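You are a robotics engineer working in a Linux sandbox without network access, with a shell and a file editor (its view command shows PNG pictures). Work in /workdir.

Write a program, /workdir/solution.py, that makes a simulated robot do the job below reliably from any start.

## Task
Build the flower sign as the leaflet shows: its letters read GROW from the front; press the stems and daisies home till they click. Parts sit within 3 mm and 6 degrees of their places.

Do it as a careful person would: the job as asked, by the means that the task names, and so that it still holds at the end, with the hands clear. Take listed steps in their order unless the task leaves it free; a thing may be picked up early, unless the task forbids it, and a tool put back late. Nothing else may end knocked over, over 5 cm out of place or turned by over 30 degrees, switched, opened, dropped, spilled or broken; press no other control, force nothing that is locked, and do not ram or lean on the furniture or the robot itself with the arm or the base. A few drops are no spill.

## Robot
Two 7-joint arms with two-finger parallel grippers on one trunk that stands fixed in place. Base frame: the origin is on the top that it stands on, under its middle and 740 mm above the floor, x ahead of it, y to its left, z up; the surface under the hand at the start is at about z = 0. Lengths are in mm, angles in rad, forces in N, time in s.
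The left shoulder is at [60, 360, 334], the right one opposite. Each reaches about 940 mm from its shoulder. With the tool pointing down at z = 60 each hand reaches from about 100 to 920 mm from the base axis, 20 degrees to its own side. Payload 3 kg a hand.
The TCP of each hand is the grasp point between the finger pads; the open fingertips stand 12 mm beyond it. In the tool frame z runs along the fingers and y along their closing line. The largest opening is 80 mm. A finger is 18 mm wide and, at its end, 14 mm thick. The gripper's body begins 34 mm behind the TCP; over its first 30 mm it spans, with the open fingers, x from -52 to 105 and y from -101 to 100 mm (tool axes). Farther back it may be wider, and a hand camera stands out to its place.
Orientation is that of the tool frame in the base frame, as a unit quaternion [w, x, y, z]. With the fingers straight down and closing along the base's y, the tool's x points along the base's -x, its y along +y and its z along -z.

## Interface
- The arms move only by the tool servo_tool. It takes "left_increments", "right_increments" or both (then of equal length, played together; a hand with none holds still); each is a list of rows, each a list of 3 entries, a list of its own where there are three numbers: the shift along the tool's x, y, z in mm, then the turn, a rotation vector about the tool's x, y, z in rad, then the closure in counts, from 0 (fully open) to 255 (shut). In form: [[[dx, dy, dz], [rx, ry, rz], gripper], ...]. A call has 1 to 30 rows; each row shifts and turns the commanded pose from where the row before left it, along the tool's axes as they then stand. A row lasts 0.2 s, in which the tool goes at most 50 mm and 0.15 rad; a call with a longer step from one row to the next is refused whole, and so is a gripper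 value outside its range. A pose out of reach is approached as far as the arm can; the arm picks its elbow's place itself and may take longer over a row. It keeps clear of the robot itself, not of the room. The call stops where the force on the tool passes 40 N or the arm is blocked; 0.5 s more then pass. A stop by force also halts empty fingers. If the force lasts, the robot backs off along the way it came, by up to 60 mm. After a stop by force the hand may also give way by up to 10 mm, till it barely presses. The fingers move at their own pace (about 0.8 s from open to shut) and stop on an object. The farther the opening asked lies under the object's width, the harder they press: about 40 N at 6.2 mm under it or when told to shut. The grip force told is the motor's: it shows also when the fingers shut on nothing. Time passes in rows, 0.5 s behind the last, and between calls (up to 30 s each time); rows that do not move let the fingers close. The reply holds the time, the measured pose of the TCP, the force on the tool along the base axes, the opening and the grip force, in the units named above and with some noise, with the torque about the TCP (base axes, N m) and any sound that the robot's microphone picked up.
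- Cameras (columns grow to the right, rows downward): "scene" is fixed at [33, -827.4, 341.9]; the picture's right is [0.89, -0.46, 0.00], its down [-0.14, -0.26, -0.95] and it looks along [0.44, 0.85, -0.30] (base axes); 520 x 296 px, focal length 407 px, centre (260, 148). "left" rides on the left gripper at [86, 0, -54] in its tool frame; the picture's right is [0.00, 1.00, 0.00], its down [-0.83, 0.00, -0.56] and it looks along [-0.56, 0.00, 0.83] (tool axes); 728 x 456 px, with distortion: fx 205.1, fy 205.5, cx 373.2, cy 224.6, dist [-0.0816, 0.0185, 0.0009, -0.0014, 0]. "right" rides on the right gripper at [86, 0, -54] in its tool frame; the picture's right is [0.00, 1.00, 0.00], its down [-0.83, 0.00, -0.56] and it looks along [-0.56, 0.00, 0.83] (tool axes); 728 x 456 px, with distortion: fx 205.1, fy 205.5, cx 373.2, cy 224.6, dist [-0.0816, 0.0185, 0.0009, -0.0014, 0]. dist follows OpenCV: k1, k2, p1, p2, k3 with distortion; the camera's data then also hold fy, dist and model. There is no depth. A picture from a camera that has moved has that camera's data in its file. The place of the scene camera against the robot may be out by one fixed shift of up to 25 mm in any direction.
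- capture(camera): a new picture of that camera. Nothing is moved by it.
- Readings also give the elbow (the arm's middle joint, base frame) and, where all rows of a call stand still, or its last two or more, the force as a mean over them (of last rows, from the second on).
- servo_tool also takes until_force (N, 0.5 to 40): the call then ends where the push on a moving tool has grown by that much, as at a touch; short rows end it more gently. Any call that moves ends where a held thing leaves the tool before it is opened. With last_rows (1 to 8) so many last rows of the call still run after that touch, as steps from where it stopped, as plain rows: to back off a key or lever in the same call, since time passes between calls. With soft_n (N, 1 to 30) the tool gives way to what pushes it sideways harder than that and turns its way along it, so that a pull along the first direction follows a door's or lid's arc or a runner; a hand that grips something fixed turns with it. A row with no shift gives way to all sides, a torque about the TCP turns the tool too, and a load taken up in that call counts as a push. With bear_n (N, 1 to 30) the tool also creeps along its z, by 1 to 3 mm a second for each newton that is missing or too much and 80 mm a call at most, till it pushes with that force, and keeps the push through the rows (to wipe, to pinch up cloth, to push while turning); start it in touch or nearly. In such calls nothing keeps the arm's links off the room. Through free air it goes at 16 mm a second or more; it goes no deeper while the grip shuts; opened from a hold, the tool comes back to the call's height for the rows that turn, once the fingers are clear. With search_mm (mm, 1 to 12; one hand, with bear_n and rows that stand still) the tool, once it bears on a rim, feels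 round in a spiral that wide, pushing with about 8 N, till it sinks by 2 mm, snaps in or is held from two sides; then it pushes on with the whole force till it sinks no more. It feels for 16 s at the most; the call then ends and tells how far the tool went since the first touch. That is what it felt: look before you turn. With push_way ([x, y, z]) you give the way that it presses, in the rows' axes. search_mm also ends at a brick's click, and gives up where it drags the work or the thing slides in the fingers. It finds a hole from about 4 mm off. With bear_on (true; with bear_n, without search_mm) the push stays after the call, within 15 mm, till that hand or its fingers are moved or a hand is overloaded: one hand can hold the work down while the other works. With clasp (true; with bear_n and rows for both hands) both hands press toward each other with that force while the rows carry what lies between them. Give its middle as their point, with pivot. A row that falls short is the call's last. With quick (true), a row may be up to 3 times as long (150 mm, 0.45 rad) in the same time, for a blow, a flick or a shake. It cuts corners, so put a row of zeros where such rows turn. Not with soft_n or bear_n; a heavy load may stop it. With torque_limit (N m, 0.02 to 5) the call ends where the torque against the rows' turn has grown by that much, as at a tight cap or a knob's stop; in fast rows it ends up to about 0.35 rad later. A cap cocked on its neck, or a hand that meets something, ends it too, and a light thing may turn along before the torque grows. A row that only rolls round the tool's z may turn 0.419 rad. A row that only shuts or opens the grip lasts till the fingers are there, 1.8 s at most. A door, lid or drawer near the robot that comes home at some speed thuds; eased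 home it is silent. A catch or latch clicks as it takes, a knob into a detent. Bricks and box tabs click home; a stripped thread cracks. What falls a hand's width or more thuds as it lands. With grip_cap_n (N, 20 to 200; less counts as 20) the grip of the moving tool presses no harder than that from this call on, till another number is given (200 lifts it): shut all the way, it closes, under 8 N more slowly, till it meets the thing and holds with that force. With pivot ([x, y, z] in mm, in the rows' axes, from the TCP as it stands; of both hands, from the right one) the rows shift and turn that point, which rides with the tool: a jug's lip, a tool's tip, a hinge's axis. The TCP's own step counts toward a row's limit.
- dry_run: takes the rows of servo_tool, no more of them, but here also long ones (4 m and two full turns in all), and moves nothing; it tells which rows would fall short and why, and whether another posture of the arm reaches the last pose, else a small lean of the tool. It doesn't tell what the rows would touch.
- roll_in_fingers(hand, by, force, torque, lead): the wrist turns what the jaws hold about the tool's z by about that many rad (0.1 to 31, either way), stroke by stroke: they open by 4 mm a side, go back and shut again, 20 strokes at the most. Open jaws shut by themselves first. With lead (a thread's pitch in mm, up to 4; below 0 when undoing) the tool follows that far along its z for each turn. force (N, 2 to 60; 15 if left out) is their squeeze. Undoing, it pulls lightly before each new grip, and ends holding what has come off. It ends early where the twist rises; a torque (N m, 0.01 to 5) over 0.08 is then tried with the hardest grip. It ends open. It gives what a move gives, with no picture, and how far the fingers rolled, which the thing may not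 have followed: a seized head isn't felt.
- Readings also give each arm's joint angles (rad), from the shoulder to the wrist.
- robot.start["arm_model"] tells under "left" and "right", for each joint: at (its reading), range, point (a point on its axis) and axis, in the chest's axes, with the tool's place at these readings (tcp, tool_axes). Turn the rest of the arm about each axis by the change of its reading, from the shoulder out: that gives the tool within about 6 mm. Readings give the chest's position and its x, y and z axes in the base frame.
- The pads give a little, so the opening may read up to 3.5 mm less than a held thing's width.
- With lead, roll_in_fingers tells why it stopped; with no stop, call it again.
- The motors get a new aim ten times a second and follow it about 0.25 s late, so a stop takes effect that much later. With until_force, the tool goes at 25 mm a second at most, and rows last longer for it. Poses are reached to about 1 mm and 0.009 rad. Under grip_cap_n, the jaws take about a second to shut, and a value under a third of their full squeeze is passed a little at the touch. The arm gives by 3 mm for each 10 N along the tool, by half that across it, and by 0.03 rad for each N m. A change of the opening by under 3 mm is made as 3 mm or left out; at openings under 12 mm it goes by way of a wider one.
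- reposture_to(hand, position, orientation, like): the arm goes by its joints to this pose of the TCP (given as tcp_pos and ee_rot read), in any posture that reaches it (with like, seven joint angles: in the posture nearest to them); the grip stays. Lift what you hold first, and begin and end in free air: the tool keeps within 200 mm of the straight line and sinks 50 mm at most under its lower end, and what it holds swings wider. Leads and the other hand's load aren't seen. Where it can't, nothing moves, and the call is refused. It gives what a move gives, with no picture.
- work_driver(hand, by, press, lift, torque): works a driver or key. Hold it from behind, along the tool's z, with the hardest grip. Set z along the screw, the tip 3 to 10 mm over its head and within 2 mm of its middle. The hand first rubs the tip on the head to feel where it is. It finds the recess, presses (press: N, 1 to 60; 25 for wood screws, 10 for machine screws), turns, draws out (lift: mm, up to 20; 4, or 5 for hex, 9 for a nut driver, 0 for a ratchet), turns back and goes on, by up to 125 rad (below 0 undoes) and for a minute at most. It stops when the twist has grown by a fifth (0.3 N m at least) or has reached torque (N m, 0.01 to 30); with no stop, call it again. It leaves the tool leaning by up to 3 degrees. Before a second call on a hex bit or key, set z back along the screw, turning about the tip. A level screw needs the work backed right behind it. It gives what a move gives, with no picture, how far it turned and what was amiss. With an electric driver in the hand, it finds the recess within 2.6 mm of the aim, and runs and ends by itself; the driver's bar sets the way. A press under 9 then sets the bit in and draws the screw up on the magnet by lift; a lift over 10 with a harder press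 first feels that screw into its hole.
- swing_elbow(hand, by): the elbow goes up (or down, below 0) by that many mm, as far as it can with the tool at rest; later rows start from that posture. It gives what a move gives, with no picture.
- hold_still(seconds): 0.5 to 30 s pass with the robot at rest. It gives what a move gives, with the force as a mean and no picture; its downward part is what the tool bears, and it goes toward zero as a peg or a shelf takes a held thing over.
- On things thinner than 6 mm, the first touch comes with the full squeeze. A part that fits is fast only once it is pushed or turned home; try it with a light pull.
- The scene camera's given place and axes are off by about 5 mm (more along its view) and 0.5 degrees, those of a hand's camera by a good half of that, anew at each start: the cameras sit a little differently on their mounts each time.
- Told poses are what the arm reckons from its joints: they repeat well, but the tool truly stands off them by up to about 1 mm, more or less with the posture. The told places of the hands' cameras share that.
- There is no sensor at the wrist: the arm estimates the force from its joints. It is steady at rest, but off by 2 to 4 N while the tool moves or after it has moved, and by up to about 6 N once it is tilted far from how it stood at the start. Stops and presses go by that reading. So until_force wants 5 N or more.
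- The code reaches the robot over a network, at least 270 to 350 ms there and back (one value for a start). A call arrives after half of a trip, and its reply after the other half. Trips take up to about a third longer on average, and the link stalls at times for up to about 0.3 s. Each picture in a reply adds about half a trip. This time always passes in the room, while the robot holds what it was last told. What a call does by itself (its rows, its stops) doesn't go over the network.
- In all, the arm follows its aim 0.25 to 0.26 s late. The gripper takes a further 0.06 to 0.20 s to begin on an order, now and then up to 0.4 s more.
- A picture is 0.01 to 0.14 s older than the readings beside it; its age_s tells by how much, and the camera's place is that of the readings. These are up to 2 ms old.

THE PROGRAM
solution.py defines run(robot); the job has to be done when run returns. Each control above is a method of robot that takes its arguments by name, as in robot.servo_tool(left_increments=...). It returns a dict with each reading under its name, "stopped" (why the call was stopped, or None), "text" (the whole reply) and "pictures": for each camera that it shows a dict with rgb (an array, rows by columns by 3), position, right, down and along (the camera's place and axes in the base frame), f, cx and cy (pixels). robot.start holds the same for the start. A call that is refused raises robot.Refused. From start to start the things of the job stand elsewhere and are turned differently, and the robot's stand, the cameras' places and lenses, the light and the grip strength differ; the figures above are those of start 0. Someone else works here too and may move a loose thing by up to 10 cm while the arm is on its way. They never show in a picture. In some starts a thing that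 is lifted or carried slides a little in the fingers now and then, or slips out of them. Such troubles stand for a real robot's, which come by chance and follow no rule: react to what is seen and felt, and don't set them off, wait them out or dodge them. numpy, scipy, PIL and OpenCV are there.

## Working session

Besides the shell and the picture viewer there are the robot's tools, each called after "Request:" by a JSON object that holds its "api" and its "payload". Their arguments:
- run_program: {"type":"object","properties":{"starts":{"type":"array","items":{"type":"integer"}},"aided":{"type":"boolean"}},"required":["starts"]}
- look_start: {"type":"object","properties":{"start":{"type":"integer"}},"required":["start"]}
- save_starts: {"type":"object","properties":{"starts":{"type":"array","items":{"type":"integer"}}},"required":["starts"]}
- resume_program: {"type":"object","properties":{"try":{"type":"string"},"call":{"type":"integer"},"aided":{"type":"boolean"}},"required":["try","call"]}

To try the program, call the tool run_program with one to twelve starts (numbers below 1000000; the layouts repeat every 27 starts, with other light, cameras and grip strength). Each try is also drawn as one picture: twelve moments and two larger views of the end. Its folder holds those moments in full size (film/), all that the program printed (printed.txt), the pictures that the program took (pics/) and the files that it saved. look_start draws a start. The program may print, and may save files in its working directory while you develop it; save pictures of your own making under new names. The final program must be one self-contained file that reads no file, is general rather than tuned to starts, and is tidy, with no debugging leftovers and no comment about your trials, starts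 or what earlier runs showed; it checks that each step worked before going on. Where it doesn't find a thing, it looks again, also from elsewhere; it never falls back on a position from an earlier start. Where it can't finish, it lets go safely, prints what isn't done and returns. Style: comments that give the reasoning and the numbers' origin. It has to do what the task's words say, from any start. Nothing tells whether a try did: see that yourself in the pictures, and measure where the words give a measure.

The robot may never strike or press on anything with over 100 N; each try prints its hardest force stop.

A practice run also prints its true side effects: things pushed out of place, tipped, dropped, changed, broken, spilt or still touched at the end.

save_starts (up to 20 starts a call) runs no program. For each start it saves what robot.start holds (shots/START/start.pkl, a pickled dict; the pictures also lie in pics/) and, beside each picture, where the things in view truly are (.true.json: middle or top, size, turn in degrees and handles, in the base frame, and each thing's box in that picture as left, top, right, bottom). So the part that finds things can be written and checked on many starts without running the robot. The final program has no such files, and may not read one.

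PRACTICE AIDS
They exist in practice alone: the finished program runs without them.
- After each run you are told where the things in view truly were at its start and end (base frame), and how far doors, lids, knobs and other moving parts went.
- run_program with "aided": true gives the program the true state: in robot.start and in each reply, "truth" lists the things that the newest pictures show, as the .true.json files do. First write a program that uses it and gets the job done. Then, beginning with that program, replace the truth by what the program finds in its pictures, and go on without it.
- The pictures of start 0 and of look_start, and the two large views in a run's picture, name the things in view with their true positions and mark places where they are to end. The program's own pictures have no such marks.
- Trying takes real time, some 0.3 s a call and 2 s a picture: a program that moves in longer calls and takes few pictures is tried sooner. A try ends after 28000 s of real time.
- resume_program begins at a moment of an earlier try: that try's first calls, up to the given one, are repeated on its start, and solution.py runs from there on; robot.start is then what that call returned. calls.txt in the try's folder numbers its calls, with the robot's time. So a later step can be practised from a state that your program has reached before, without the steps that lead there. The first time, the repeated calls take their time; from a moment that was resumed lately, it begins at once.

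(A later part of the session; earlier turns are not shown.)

View /workdir/v/a.png

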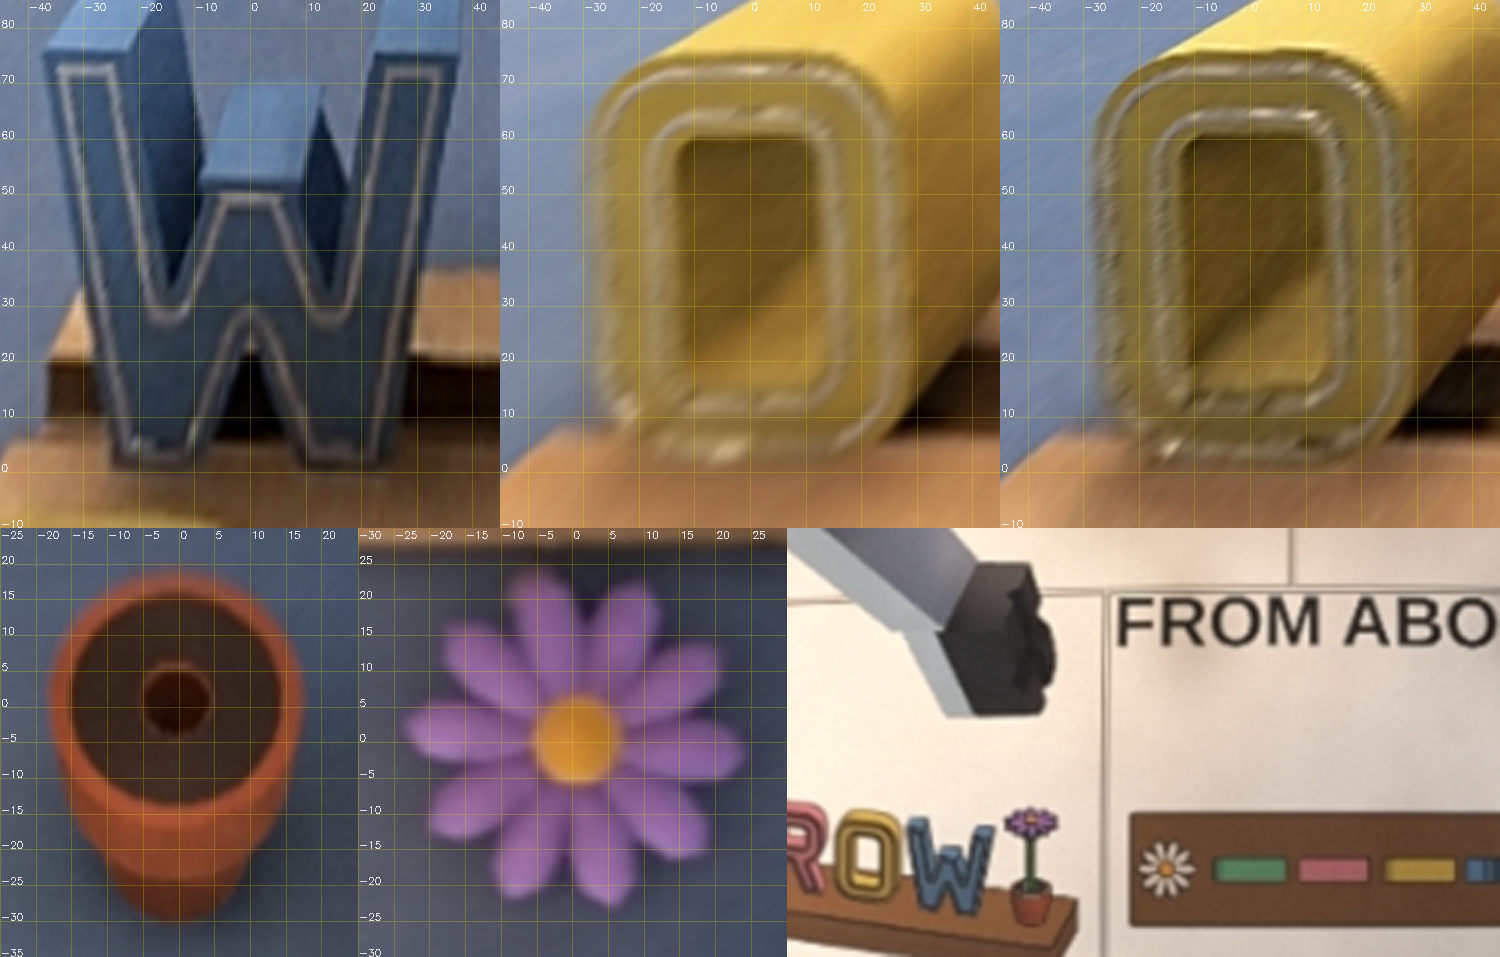

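```bash
cd /workdir; ls; echo; cat lib0.py; echo ------; cat kin.py; echo ------; cat bd.py; echo -----; cat geo.py
```

```text
bd.py
cal0.pkl
cal0.py
geo.py
kin.py
lib0.py
mont.py
pics
runs
shots
solution.py
start0
tab.py
tab2.py
v

import numpy as np, cv2, pickle, time
from scipy.spatial.transform import Rotation as Rot
np.set_printoptions(precision=2,suppress=True,linewidth=200)
LOG=open('log.txt','w')
def log(*a): print(*a,file=LOG,flush=True)
def quatR(q): return Rot.from_quat([q[1],q[2],q[3],q[0]]).as_matrix()
DOWN=np.diag([-1.,1.,-1.])
def Rz(a): return Rot.from_rotvec([0,0,a]).as_matrix()
def Ry(a): return Rot.from_rotvec([0,a,0]).as_matrix()
def tool(yaw=0,pitch=0): return Rz(yaw)@Ry(-pitch)@DOWN
PICS={}
class Arm:
    def __init__(s,robot,side):
        s.r=robot; s.side=side; s.g=0; s.upd(robot.start); s.cp=s.p.copy(); s.cR=s.R.copy()
    def upd(s,d):
        s.last=d; s.p=np.array(d[s.side+'_tcp_pos'],float); s.R=quatR(d[s.side+'_ee_rot']); s.w=d[s.side+'_grip_width']; s.F=np.array(d[s.side+'_contact_force']); s.q=np.array(d[s.side+'_joint angles'])
    def rows(s,p,R,step=40,ang=0.13):
        p0=s.cp; R0=s.cR
        p=np.array(p,float)
        rv=Rot.from_matrix(R0.T@R).as_rotvec()
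        n=int(max(1,np.ceil(np.linalg.norm(p-p0)/step),np.ceil(np.linalg.norm(rv)/ang)))
        out=[];Rc=R0
        for i in range(n):
            out.append([(Rc.T@(p-p0)/n).tolist(),(rv/n).tolist(),s.g])
            Rc=Rc@Rot.from_rotvec(rv/n).as_matrix()
        return out
    def call(s,rows,**kw):
        d=s.r.servo_tool(**{s.side+'_increments':rows},**kw); s.upd(d)
        extra={k:v for k,v in d.items() if not k.startswith(('left_','right_','chest','text','truth','pictures','clock','left j','right j','head','stopped in','stops so')) and v is not None}
        s.extra=extra
        return d
    def go(s,p=None,R=None,step=40,**kw):
        R=s.cR if R is None else R; p=s.cp if p is None else np.array(p,float)
        rows=s.rows(p,R,step)
        while rows:
            d=s.call(rows[:30],**kw); rows=rows[30:]
            if d['stopped']: break
        s.cp=p.copy(); s.cR=R.copy()
        log(s.side[0],p,'err',s.p-p,np.degrees(Rot.from_matrix(s.R@R.T).as_rotvec()),'F',s.F,'w',s.w,d[s.side+'_grasp_force'],s.extra,d['clock'])
        if d['stopped'] or any('reach' in k for k in s.extra) or np.linalg.norm(s.p-p)>4: s.cp=s.p.copy(); s.cR=s.R.copy()
        return d
    def grip(s,w,**kw):
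        s.g=int(round(255*(1-w/80))); return s.go(**kw)
    def cap(a,name):
        d=a.r.capture(camera=a.side); p=d['pictures'][a.side]; p['tcp']=a.p.copy(); p['R']=a.R.copy(); p['side']=a.side; p['w']=a.w; PICS[name]=p
        pickle.dump(PICS,open('pics.pkl','wb')); return d
------
import numpy as np
from scipy.spatial.transform import Rotation as Rot
DH=[(0,334,0),(0,0,-1),(0,316,1),(82.5,0,1),(-82.5,384,-1),(0,0,1),(88,0,1)]
SIGN={'right':np.array([1,1,1,-1,1,-1,1.]),'left':np.array([-1,1,-1,-1,-1,-1,-1.])}
ZERO={'right':np.array([0,0,0,0,0,np.pi,0]),'left':np.array([0,0,0,0,0,np.pi,0])}
BASE={'left':np.array([60,360.,0]),'right':np.array([60,-360.,0])}
def frames(side,q):
    th=np.atleast_2d(q)*SIGN[side]+ZERO[side]; n=len(th)
    T=np.tile(np.eye(4),(n,1,1)); T[:,:3,3]=BASE[side]; out=[T]
    for i,(a,d,s) in enumerate(DH):
        ca=1-abs(s); c,sn=np.cos(th[:,i]),np.sin(th[:,i]); A=np.zeros((n,4,4))
        A[:,0,0],A[:,0,1],A[:,0,3]=c,-sn,a
        A[:,1,0],A[:,1,1],A[:,1,2],A[:,1,3]=sn*ca,c*ca,-s,-s*d
        A[:,2,0],A[:,2,1],A[:,2,2],A[:,2,3]=sn*s,c*s,ca,ca*d
        A[:,3,3]=1; T=T@A; out.append(T)
    A=np.diag([-1.,-1,1,1]); A[2,3]=207; out.append(T@A)
    return np.stack(out,1)
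if __name__=='__main__':
    import pickle
    np.set_printoptions(precision=3,suppress=True)
    for s in (0,1,8,12):
        d=pickle.load(open(f'shots/{s}/start.pkl','rb'))
        for side in ('left','right'):
            F=frames(side,d[side+'_joint angles'])[0]; print(F[-1][:3,3]-d[side+'_tcp_pos'],F[-1][:3,:3].ravel(),F[4][:3,3]-d[side+'_elbow'])
------
import pickle,re,sys
from kin import *
np.set_printoptions(precision=2,suppress=True,linewidth=200)
S={0:[(0,0,60,75),(-60,0,60,70)],
1:[(0,-80,0,55),(0,-30,0,60),(0,0,-60,57),(0,0,-120,57),(0,0,-170,57)],
2:[(0,0,30,60),(0,0,80,55),(0,-60,20,57),(0,-120,0,57),(0,-170,0,57)],
3:[(0,0,-60,50),(0,0,-100,57),(82,60,0,52),(82,20,0,55)],
4:[(0,0,20,55),(0,0,60,52),(-82,95,0,57),(-82,60,0,55)],
5:[(0,55,0,55),(0,75,0,50),(0,0,-220,57),(0,50,-180,50),(0,80,-140,30),(0,88,-95,30),(0,95,-50,30)],
6:[(0,0,10,48),(88,30,0,48),(88,-10,0,48)],
7:[(0,0,70,44),(0,-40,70,25),(0,-70,70,22)],
8:[(0,y,z,r) for y in(-78,-40,0,40,78) for z,r in((-57,24),(-90,26))]+[(93,0,-65,20),(-40,0,-64,22),(0,52,0,12),(0,-52,0,12)]}
def sph(side,q):
    F=frames(side,q)[0]; out=[]
    for l,ss in S.items():
        for i,s in enumerate(ss): out.append((l,i,F[l][:3,:3]@np.array(s[:3],float)+F[l][:3,3],s[3]))
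    return out
if __name__=='__main__':
  for tag,side,ql,qr,p,R,msg in pickle.load(open(sys.argv[1],'rb')):
    q=qr if side=='right' else ql
    A=sph(side,q); best=[]
    for a in A:
        for b in A:
            if (a[0]<=2 and b[0]>=5) : best.append((np.linalg.norm(a[2]-b[2])-a[3]-b[3],a[:2],b[:2]))
    best.sort(); m=re.search(r'row \d+: ([^;]*)',msg)
    if m and 'body' in m.group(1) or best[0][0]<25: print(q,'r%.0f z%.0f'%(np.hypot(*(p-BASE[side])[:2]),p[2]),'%.0f'%best[0][0],best[0][1:],m.group(1)[-16:] if m else '-')
-----
import numpy as np, cv2, pickle
from scipy.spatial.transform import Rotation as Rot
from scipy.optimize import least_squares
class Cam:
    def __init__(s,p,cal=None):
        s.rgb=p['rgb']; s.C=np.array(p['position'],float)
        M=np.array([p['right'],p['down'],p['along']],float).T
        u,_,vt=np.linalg.svd(M); s.M=u@vt
        if cal is not None:
            s.C=s.C+s.M@cal[:3]; s.M=s.M@Rot.from_rotvec(cal[3:6]).as_matrix()
        s.fx=p['f']; s.fy=p.get('fy',p['f']); s.cx=p['cx']; s.cy=p['cy']; s.d=np.array(p.get('dist',np.zeros(5)),float)
    def proj(s,P):
        Q=(np.asarray(P,float)-s.C)@s.M
        x=Q[...,0]/Q[...,2]; y=Q[...,1]/Q[...,2]; r=x*x+y*y
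        k1,k2,p1,p2,k3=s.d; g=1+r*(k1+r*(k2+r*k3))
        return np.stack([s.fx*(x*g+2*p1*x*y+p2*(r+2*x*x))+s.cx, s.fy*(y*g+p1*(r+2*y*y)+2*p2*x*y)+s.cy],-1)
    def ray(s,uv):
        uv=np.asarray(uv,float); xd=(uv[...,0]-s.cx)/s.fx; yd=(uv[...,1]-s.cy)/s.fy
        k1,k2,p1,p2,k3=s.d; x,y=xd,yd
        for _ in range(30):
            r=x*x+y*y; g=1+r*(k1+r*(k2+r*k3))
            x,y=.5*x+.5*(xd-2*p1*x*y-p2*(r+2*x*x))/g,.5*y+.5*(yd-p1*(r+2*y*y)-2*p2*x*y)/g
        return np.stack([x,y,np.ones_like(x)],-1)@s.M.T
    def onz(s,uv,z):
        d=s.ray(uv); return s.C+d*((z-s.C[2])/d[...,2])[...,None]
    def ortho(s,O,ex,ey,xr,yr,res):
        xs=np.arange(xr[0],xr[1],res); ys=np.arange(yr[1],yr[0],-res)
        P=np.asarray(O,float)+xs[None,:,None]*np.asarray(ex,float)+ys[:,None,None]*np.asarray(ey,float)
        uv=s.proj(P).astype(np.float32)
        bad=((P-s.C)@s.M[:,2])<1; uv[bad]=-100
        return cv2.remap(s.rgb,uv[...,0],uv[...,1],cv2.INTER_CUBIC)
def Rz(a): return Rot.from_rotvec([0,0,a]).as_matrix()
def grid(im,xr,yr,res,step=10):
    im=np.ascontiguousarray(im[:,:,::-1]).copy(); o=im.copy()
    for x in np.arange(np.ceil(xr[0]/step)*step,xr[1],step):
        c=int(round((x-xr[0])/res)); cv2.line(o,(c,0),(c,im.shape[0]),(0,255,255),1); cv2.putText(im,str(int(x)),(c+1,10),0,0.33,(255,255,255))
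    for y in np.arange(np.ceil(yr[0]/step)*step,yr[1],step):
        c=int(round((yr[1]-y)/res)); cv2.line(o,(0,c),(im.shape[1],c),(0,255,255),1); cv2.putText(im,str(int(y)),(1,c-1),0,0.33,(255,255,255))
    return cv2.addWeighted(im,.8,o,.2,0)
def sample(img,uv):
    uv=uv.astype(np.float32); sh=uv.shape[:-1]
    u=uv.reshape(sh[0],-1,2)
    return cv2.remap(img,u[...,0],u[...,1],cv2.INTER_CUBIC,borderMode=cv2.BORDER_REPLICATE).reshape(*sh,-1)
def find_edges(cam,P,T,reach,sign=None):
    """returns edge pixel, normal, strength"""
    uv=cam.proj(P); t=cam.proj(P+0.2*T)-uv; t/=np.linalg.norm(t,axis=1,keepdims=True)+1e-9
    n=np.stack([t[:,1],-t[:,0]],1)
    s=np.arange(-reach-1,reach+1.01,0.25)
    img=cam.rgb.astype(np.float32)
    prof=sum(sample(img,uv[:,None]+s[None,:,None]*n[:,None]+k*t[:,None]) for k in(-1,0,1))/3
    g=np.linalg.norm(prof[:,4:]-prof[:,:-4],axis=2); s=s[2:-2]
    i=np.argmax((g*np.exp(-.5*(s/(1.2*reach))**2))[:,1:-1],1)+1
    a=np.arange(len(P))
    for _ in range(3):
        i=np.clip(i+(g[a,i+1]>g[a,i])*1-(g[a,i-1]>g[a,i])*1,1,len(s)-2)
    den=g[a,i-1]-2*g[a,i]+g[a,i+1]
    off=s[i]+0.25*np.clip(.5*(g[a,i-1]-g[a,i+1])/np.minimum(den,-1e-6),-1,1)
    H,W=img.shape[:2]
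    ok=(uv[:,0]>4)&(uv[:,0]<W-5)&(uv[:,1]>4)&(uv[:,1]<H-5)&(((P-cam.C)@cam.M[:,2])>10)
    return uv+off[:,None]*n,n,g[a,i]*ok
```

```bash
cd /workdir; cat tab2.py; python3 tab2.py; cat shots/0/pics/*left.true.json | head -c 3000; ls shots/0 shots/0/pics runs
```

```text
import pickle, json, numpy as np
S={'L':np.array([60,360]),'R':np.array([60,-360])}
def rr(p): return '%3d/%3d'%tuple(np.linalg.norm(np.array(p[:2])-S[k]) for k in 'LR')
for s in range(27):
    T={}
    for c in ['scene','left','right']:
        for t in json.load(open(f'shots/{s}/pics/000_{c}.true.json'))['things']:
            T[(t['name'],tuple(t['centre']))]=t
    g=lambda n:[t for k,t in T.items() if k[0]==n]
    pl=g('sign plinth')[0]; a=np.radians(pl['yaw']); u=np.array([np.cos(a),np.sin(a)]); c=np.array(pl['centre'][:2])
    print('%2d'%s,'slots',' '.join(rr(c+u*x) for x in(-175,-108,-40,28,103,175)),'| let',' '.join(rr(g(n+' letter')[0]['centre']) if g(n+' letter') else '   -   ' for n in('gee','ar','oh','double-u')),'| st',' '.join(rr(t['centre']) for t in g('long stem')+g('short stem')),'| pot',' '.join(rr(t['centre']) for t in g('little pot')),'| d',' '.join(rr(t['centre']) for t in g('daisy head')))
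 0 slots 202/605 248/540 303/473 363/408 431/336 499/269 | let 350/668 287/636 253/723 322/749 | st 729/305 657/328 | pot 767/468 599/396 | d 794/258 665/193
 1 slots 459/394 405/452 354/513 309/576 271/646 252/714 | let 289/894 219/844    -    298/959 | st 636/327 | pot 438/282 369/375 | d 721/286 630/141
 2 slots 213/631 255/567 308/503 365/440 432/373 498/312 | let 398/827 328/790 332/874 400/904 | st 718/331 642/345 | pot 309/416 845/293 | d 544/388 492/254
 3 slots 174/691 197/625 238/558 290/491 353/418 418/348 | let 274/841 206/816 248/906 305/927 | st 639/337 570/381 | pot 509/242 717/378 | d 501/448 621/449
 4 slots 358/501 300/554 245/610 200/669 167/735 165/800 | let 329/951 293/956 380/1050 407/1044 | st 529/382 460/439 | pot 573/529 460/534 | d 590/302
 5 slots 280/536 334/473 393/411 455/351 524/289 592/237 | let 280/682 212/695 253/788 311/775 | st 859/318 784/307 | pot 752/155 677/300 | d 600/159 524/394
 6 slots 390/517 337/570 290/626 253/684 228/750 227/815 | let 373/961 351/984 443/1073 459/1051 | st 536/351 468/412 | pot 488/470 454/292 | d 303/448 522/220
 7 slots 414/392 368/458 329/526 300/593 284/667 287/739 | let 265/863 195/824 224/905 286/939 | st  | pot 263/464 | d 662/421
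 8 slots 563/227 546/195 537/183 536/195 546/232 564/282 | let 405/349 360/366 287/457 341/442 | st 1023/370 946/314 | pot 761/229 910/196 | d 1079/445 1099/394
 9 slots 188/542 175/544 187/554 221/572 273/601 331/635 | let 336/785 266/751 266/836 335/865 | st 639/337 570/381 | pot 613/140 370/374 | d 512/471 601/420
10 slots 203/624 243/558 294/491 351/425 417/353 483/285 | let 389/822 320/786 323/870 392/901 | st 761/313 687/324 | pot 474/418 629/144 | d 565/340 625/224
11 slots 213/631 255/567 308/503 365/440 432/373 498/312 | let 301/818 232/782 242/866 309/897 | st  | pot 296/434 848/435 | d 655/400 466/430
12 slots 240/819 225/754 229/687 253/621 295/549 346/481 | let 292/984 245/956 325/1043 360/1068 | st 542/407 475/459 | pot 614/228 207/541 | d 531/218 365/379
13 slots 320/720 326/655 346/589 378/524 423/453 473/386 | let 413/885 347/830 324/891 395/942 | st  | pot 174/550 588/140 | d 448/293 620/420
14 slots 395/598 342/563 295/534 256/512 230/497 227/494 | let 339/728 271/698 260/786 330/811 | st 865/376 802/388 | pot 680/212 824/229 | d 394/401 675/340
15 slots 232/823 218/758 225/692 250/627 294/556 346/489 | let 338/997 276/956 332/1036 384/1071 | st 591/386 554/458 | pot 134/632 | d 553/331 568/527
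16 slots 241/623 281/560 331/496 386/433 451/367 516/306 | let 379/834 316/781 286/846 356/895 | st 708/269 637/303 | pot 463/466 734/447 | d 383/358 746/191
17 slots 306/517 360/455 419/394 480/335 549/276 617/227 | let 267/692 203/663 177/752 246/775 | st 835/386 757/371 | pot 424/317 481/431 | d 838/322 544/192
18 slots 213/827 193/761 195/695 220/629 265/556 319/487 | let 318/955 275/949 358/1043 391/1048 | st 532/487 474/542 | pot 514/221 | d 321/689 399/600
19 slots 220/678 247/613 289/548 339/484 401/415 463/351 | let 281/808 233/826 311/918 347/900 | st  | pot 775/454 375/355 | d 500/237 519/423
20 slots 182/814 166/748 175/682 208/616 260/544 319/476 | let 329/995 276/966 347/1053 390/1079 | st 557/458 509/521 | pot 331/658 | d 612/338
21 slots 450/651 486/601 529/555 577/513 634/473 692/444 | let 807/332 809/396 903/442 899/385 | st 232/769 256/701 | pot 432/758 550/865 | d 408/880 182/662
22 slots 828/251 764/241 700/248 637/273 568/316 504/367 | let 346/436 316/422 228/516 268/525 | st 1052/415 972/354 | pot 961/400 946/241 | d 1071/412
23 slots 195/554 257/488 322/422 388/357 461/286 532/221 | let 293/710 222/700 238/794 303/801 | st 777/217 707/235 | pot 535/186 381/436 | d 541/318 836/327
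24 slots 636/389 580/424 526/466 475/514 425/572 384/631 | let 792/404 834/474 911/470 870/399 | st 239/746 262/673 | pot 121/707 313/878 | d 525/617 236/840
25 slots 205/798 182/731 182/663 206/595 252/520 307/448 | let 327/988 275/962 349/1052 390/1073 | st 531/308 480/385 | pot 379/647 639/606 | d 540/527
26 slots 183/704 214/642 259/580 313/519 378/455 443/397 | let 409/931 340/881 341/949 410/995 | st 651/250 574/287 | pot 431/299 379/615 | d 291/444 498/466
{"time_s": 0.0, "things": [{"name": "sign plinth", "centre": [200.0, 52.0, 14.0], "size": [410.0, 90.0, 28.0], "yaw": -94.0, "tilt": 0, "foot_top_z": [0.0, 28.0]}, {"name": "gee letter", "centre": [383.0, 225.0, 53.0], "size": [58.0, 18.0, 86.0], "yaw": 92.0, "tilt": 2, "foot_top_z": [9.0, 97.0]}, {"name": "ar letter", "centre": [313.0, 224.0, 53.0], "size": [55.0, 18.0, 86.0], "yaw": -88.0, "tilt": 0, "foot_top_z": [10.0, 96.0]}, {"name": "oh letter", "centre": [310.0, 319.0, 53.0], "size": [58.0, 18.0, 86.0], "yaw": -88.0, "tilt": 2, "foot_top_z": [9.0, 97.0]}, {"name": "double-u letter", "centre": [380.0, 318.0, 53.0], "size": [75.0, 18.0, 86.0], "yaw": -88.0, "tilt": 0, "foot_top_z": [10.0, 96.0]}, {"name": "little pot", "centre": [517.0, -256.0, 14.0], "size": [35.0, 33.0, 28.0], "yaw": 56.0, "tilt": 0, "foot_top_z": [0.0, 28.0]}, {"name": "little pot", "centre": [390.0, -140.0, 14.0], "size": [35.0, 33.0, 28.0], "yaw": -157.0, "tilt": 0, "foot_top_z": [0.0, 28.0]}, {"name": "long stem", "centre": [360.0, -305.0, 75.0], "size": [8.0, 8.0, 133.0], "yaw": -90.0, "tilt": 0, "foot_top_z": [8.0, 141.0]}, {"name": "daisy head", "centre": [317.0, -392.0, 9.0], "size": [46.0, 46.0, 17.0], "yaw": 162.0, "tilt": 0, "foot_top_z": [0.0, 17.0]}, {"name": "short stem", "centre": [360.0, -225.0, 57.0], "size": [8.0, 8.0,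 98.0], "yaw": -90.0, "tilt": 0, "foot_top_z": [8.0, 106.0]}, {"name": "daisy head", "centre": [237.0, -282.0, 9.0], "size": [46.0, 46.0, 17.0], "yaw": -95.0, "tilt": 0, "foot_top_z": [0.0, 17.0]}, {"name": "leaflet", "centre": [557.0, 9.0, 133.0], "size": [420.0, 193.0, 265.0], "yaw": -91.0, "tilt": 0, "foot_top_z": [0.0, 265.0], "box": [-82, -43, 544, 308]}, {"name": "flower holder", "centre": [320.0, -265.0, 14.0], "size": [150.0, 110.0, 28.0], "yaw": -90.0, "tilt": 0, "foot_top_z": [0.0, 28.0]}, {"name": "letter holder", "centre": [347.0, 273.0, 11.0], "size": [180.0, 110.0, 21.0], "yaw": -88.0, "tilt": 0, "foot_top_z": [0.0, 21.0]}, {"name": "pencil", "centre": [600.0, -500.0, 4.0], "size": [172.0, 8.0, 8.0], "yaw": -50.0, "tilt": 0, "foot_top_z": [0.0, 8.0]}]}runs:
002_start1
004_start0
005_start0
006_start0
007_start0
008_start0
009_start18
010_start0
011_start10
011_start2
011_start5

shots/0:
pics
start.pkl

shots/0/pics:
000_left.json
000_left.png
000_left.true.json
000_right.json
000_right.png
000_right.true.json
000_scene.json
000_scene.png
000_scene.true.json
```

Request:
{"api": "look_start", "payload": {"start": 0}}

```text
clock: 0.0
left_tcp_pos: [634.8, 151.1, 252.3]
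left_ee_rot: [-0.001, 0.0, 1.0, 0.0]
left_contact_force: [0.0, 0.0, 0.0]
left_moment: [0.0, 0.0, 0.0]
left_grip_width: 80.0
left_grasp_force: 0.0
left_joint angles: [0.232, 0.272, 0.124, 1.923, -0.04, 0.949, 0.375]
left_elbow: [217.2, 312.0, 615.9]
right_tcp_pos: [473.2, -210.3, 328.0]
right_ee_rot: [0.0, 0.0, 1.0, 0.0]
right_contact_force: [0.0, 0.0, 0.0]
right_moment: [0.0, 0.0, 0.0]
right_grip_width: 80.0
right_grasp_force: 0.0
right_joint angles: [0.157, -0.325, 0.18, 2.424, 0.066, 1.037, 0.295]
right_elbow: [34.1, -349.1, 659.0]
chest position: [-0.1, 0.1, 334.1]
chest axes: [[1.0, 0.0, 0.0], [0.0, 1.0, 0.0], [0.0, 0.0, 1.0]]
pictures: runs/012_start0/pics/000_scene.png, runs/012_start0/pics/000_right.png, runs/012_start0/pics/000_left.png
```

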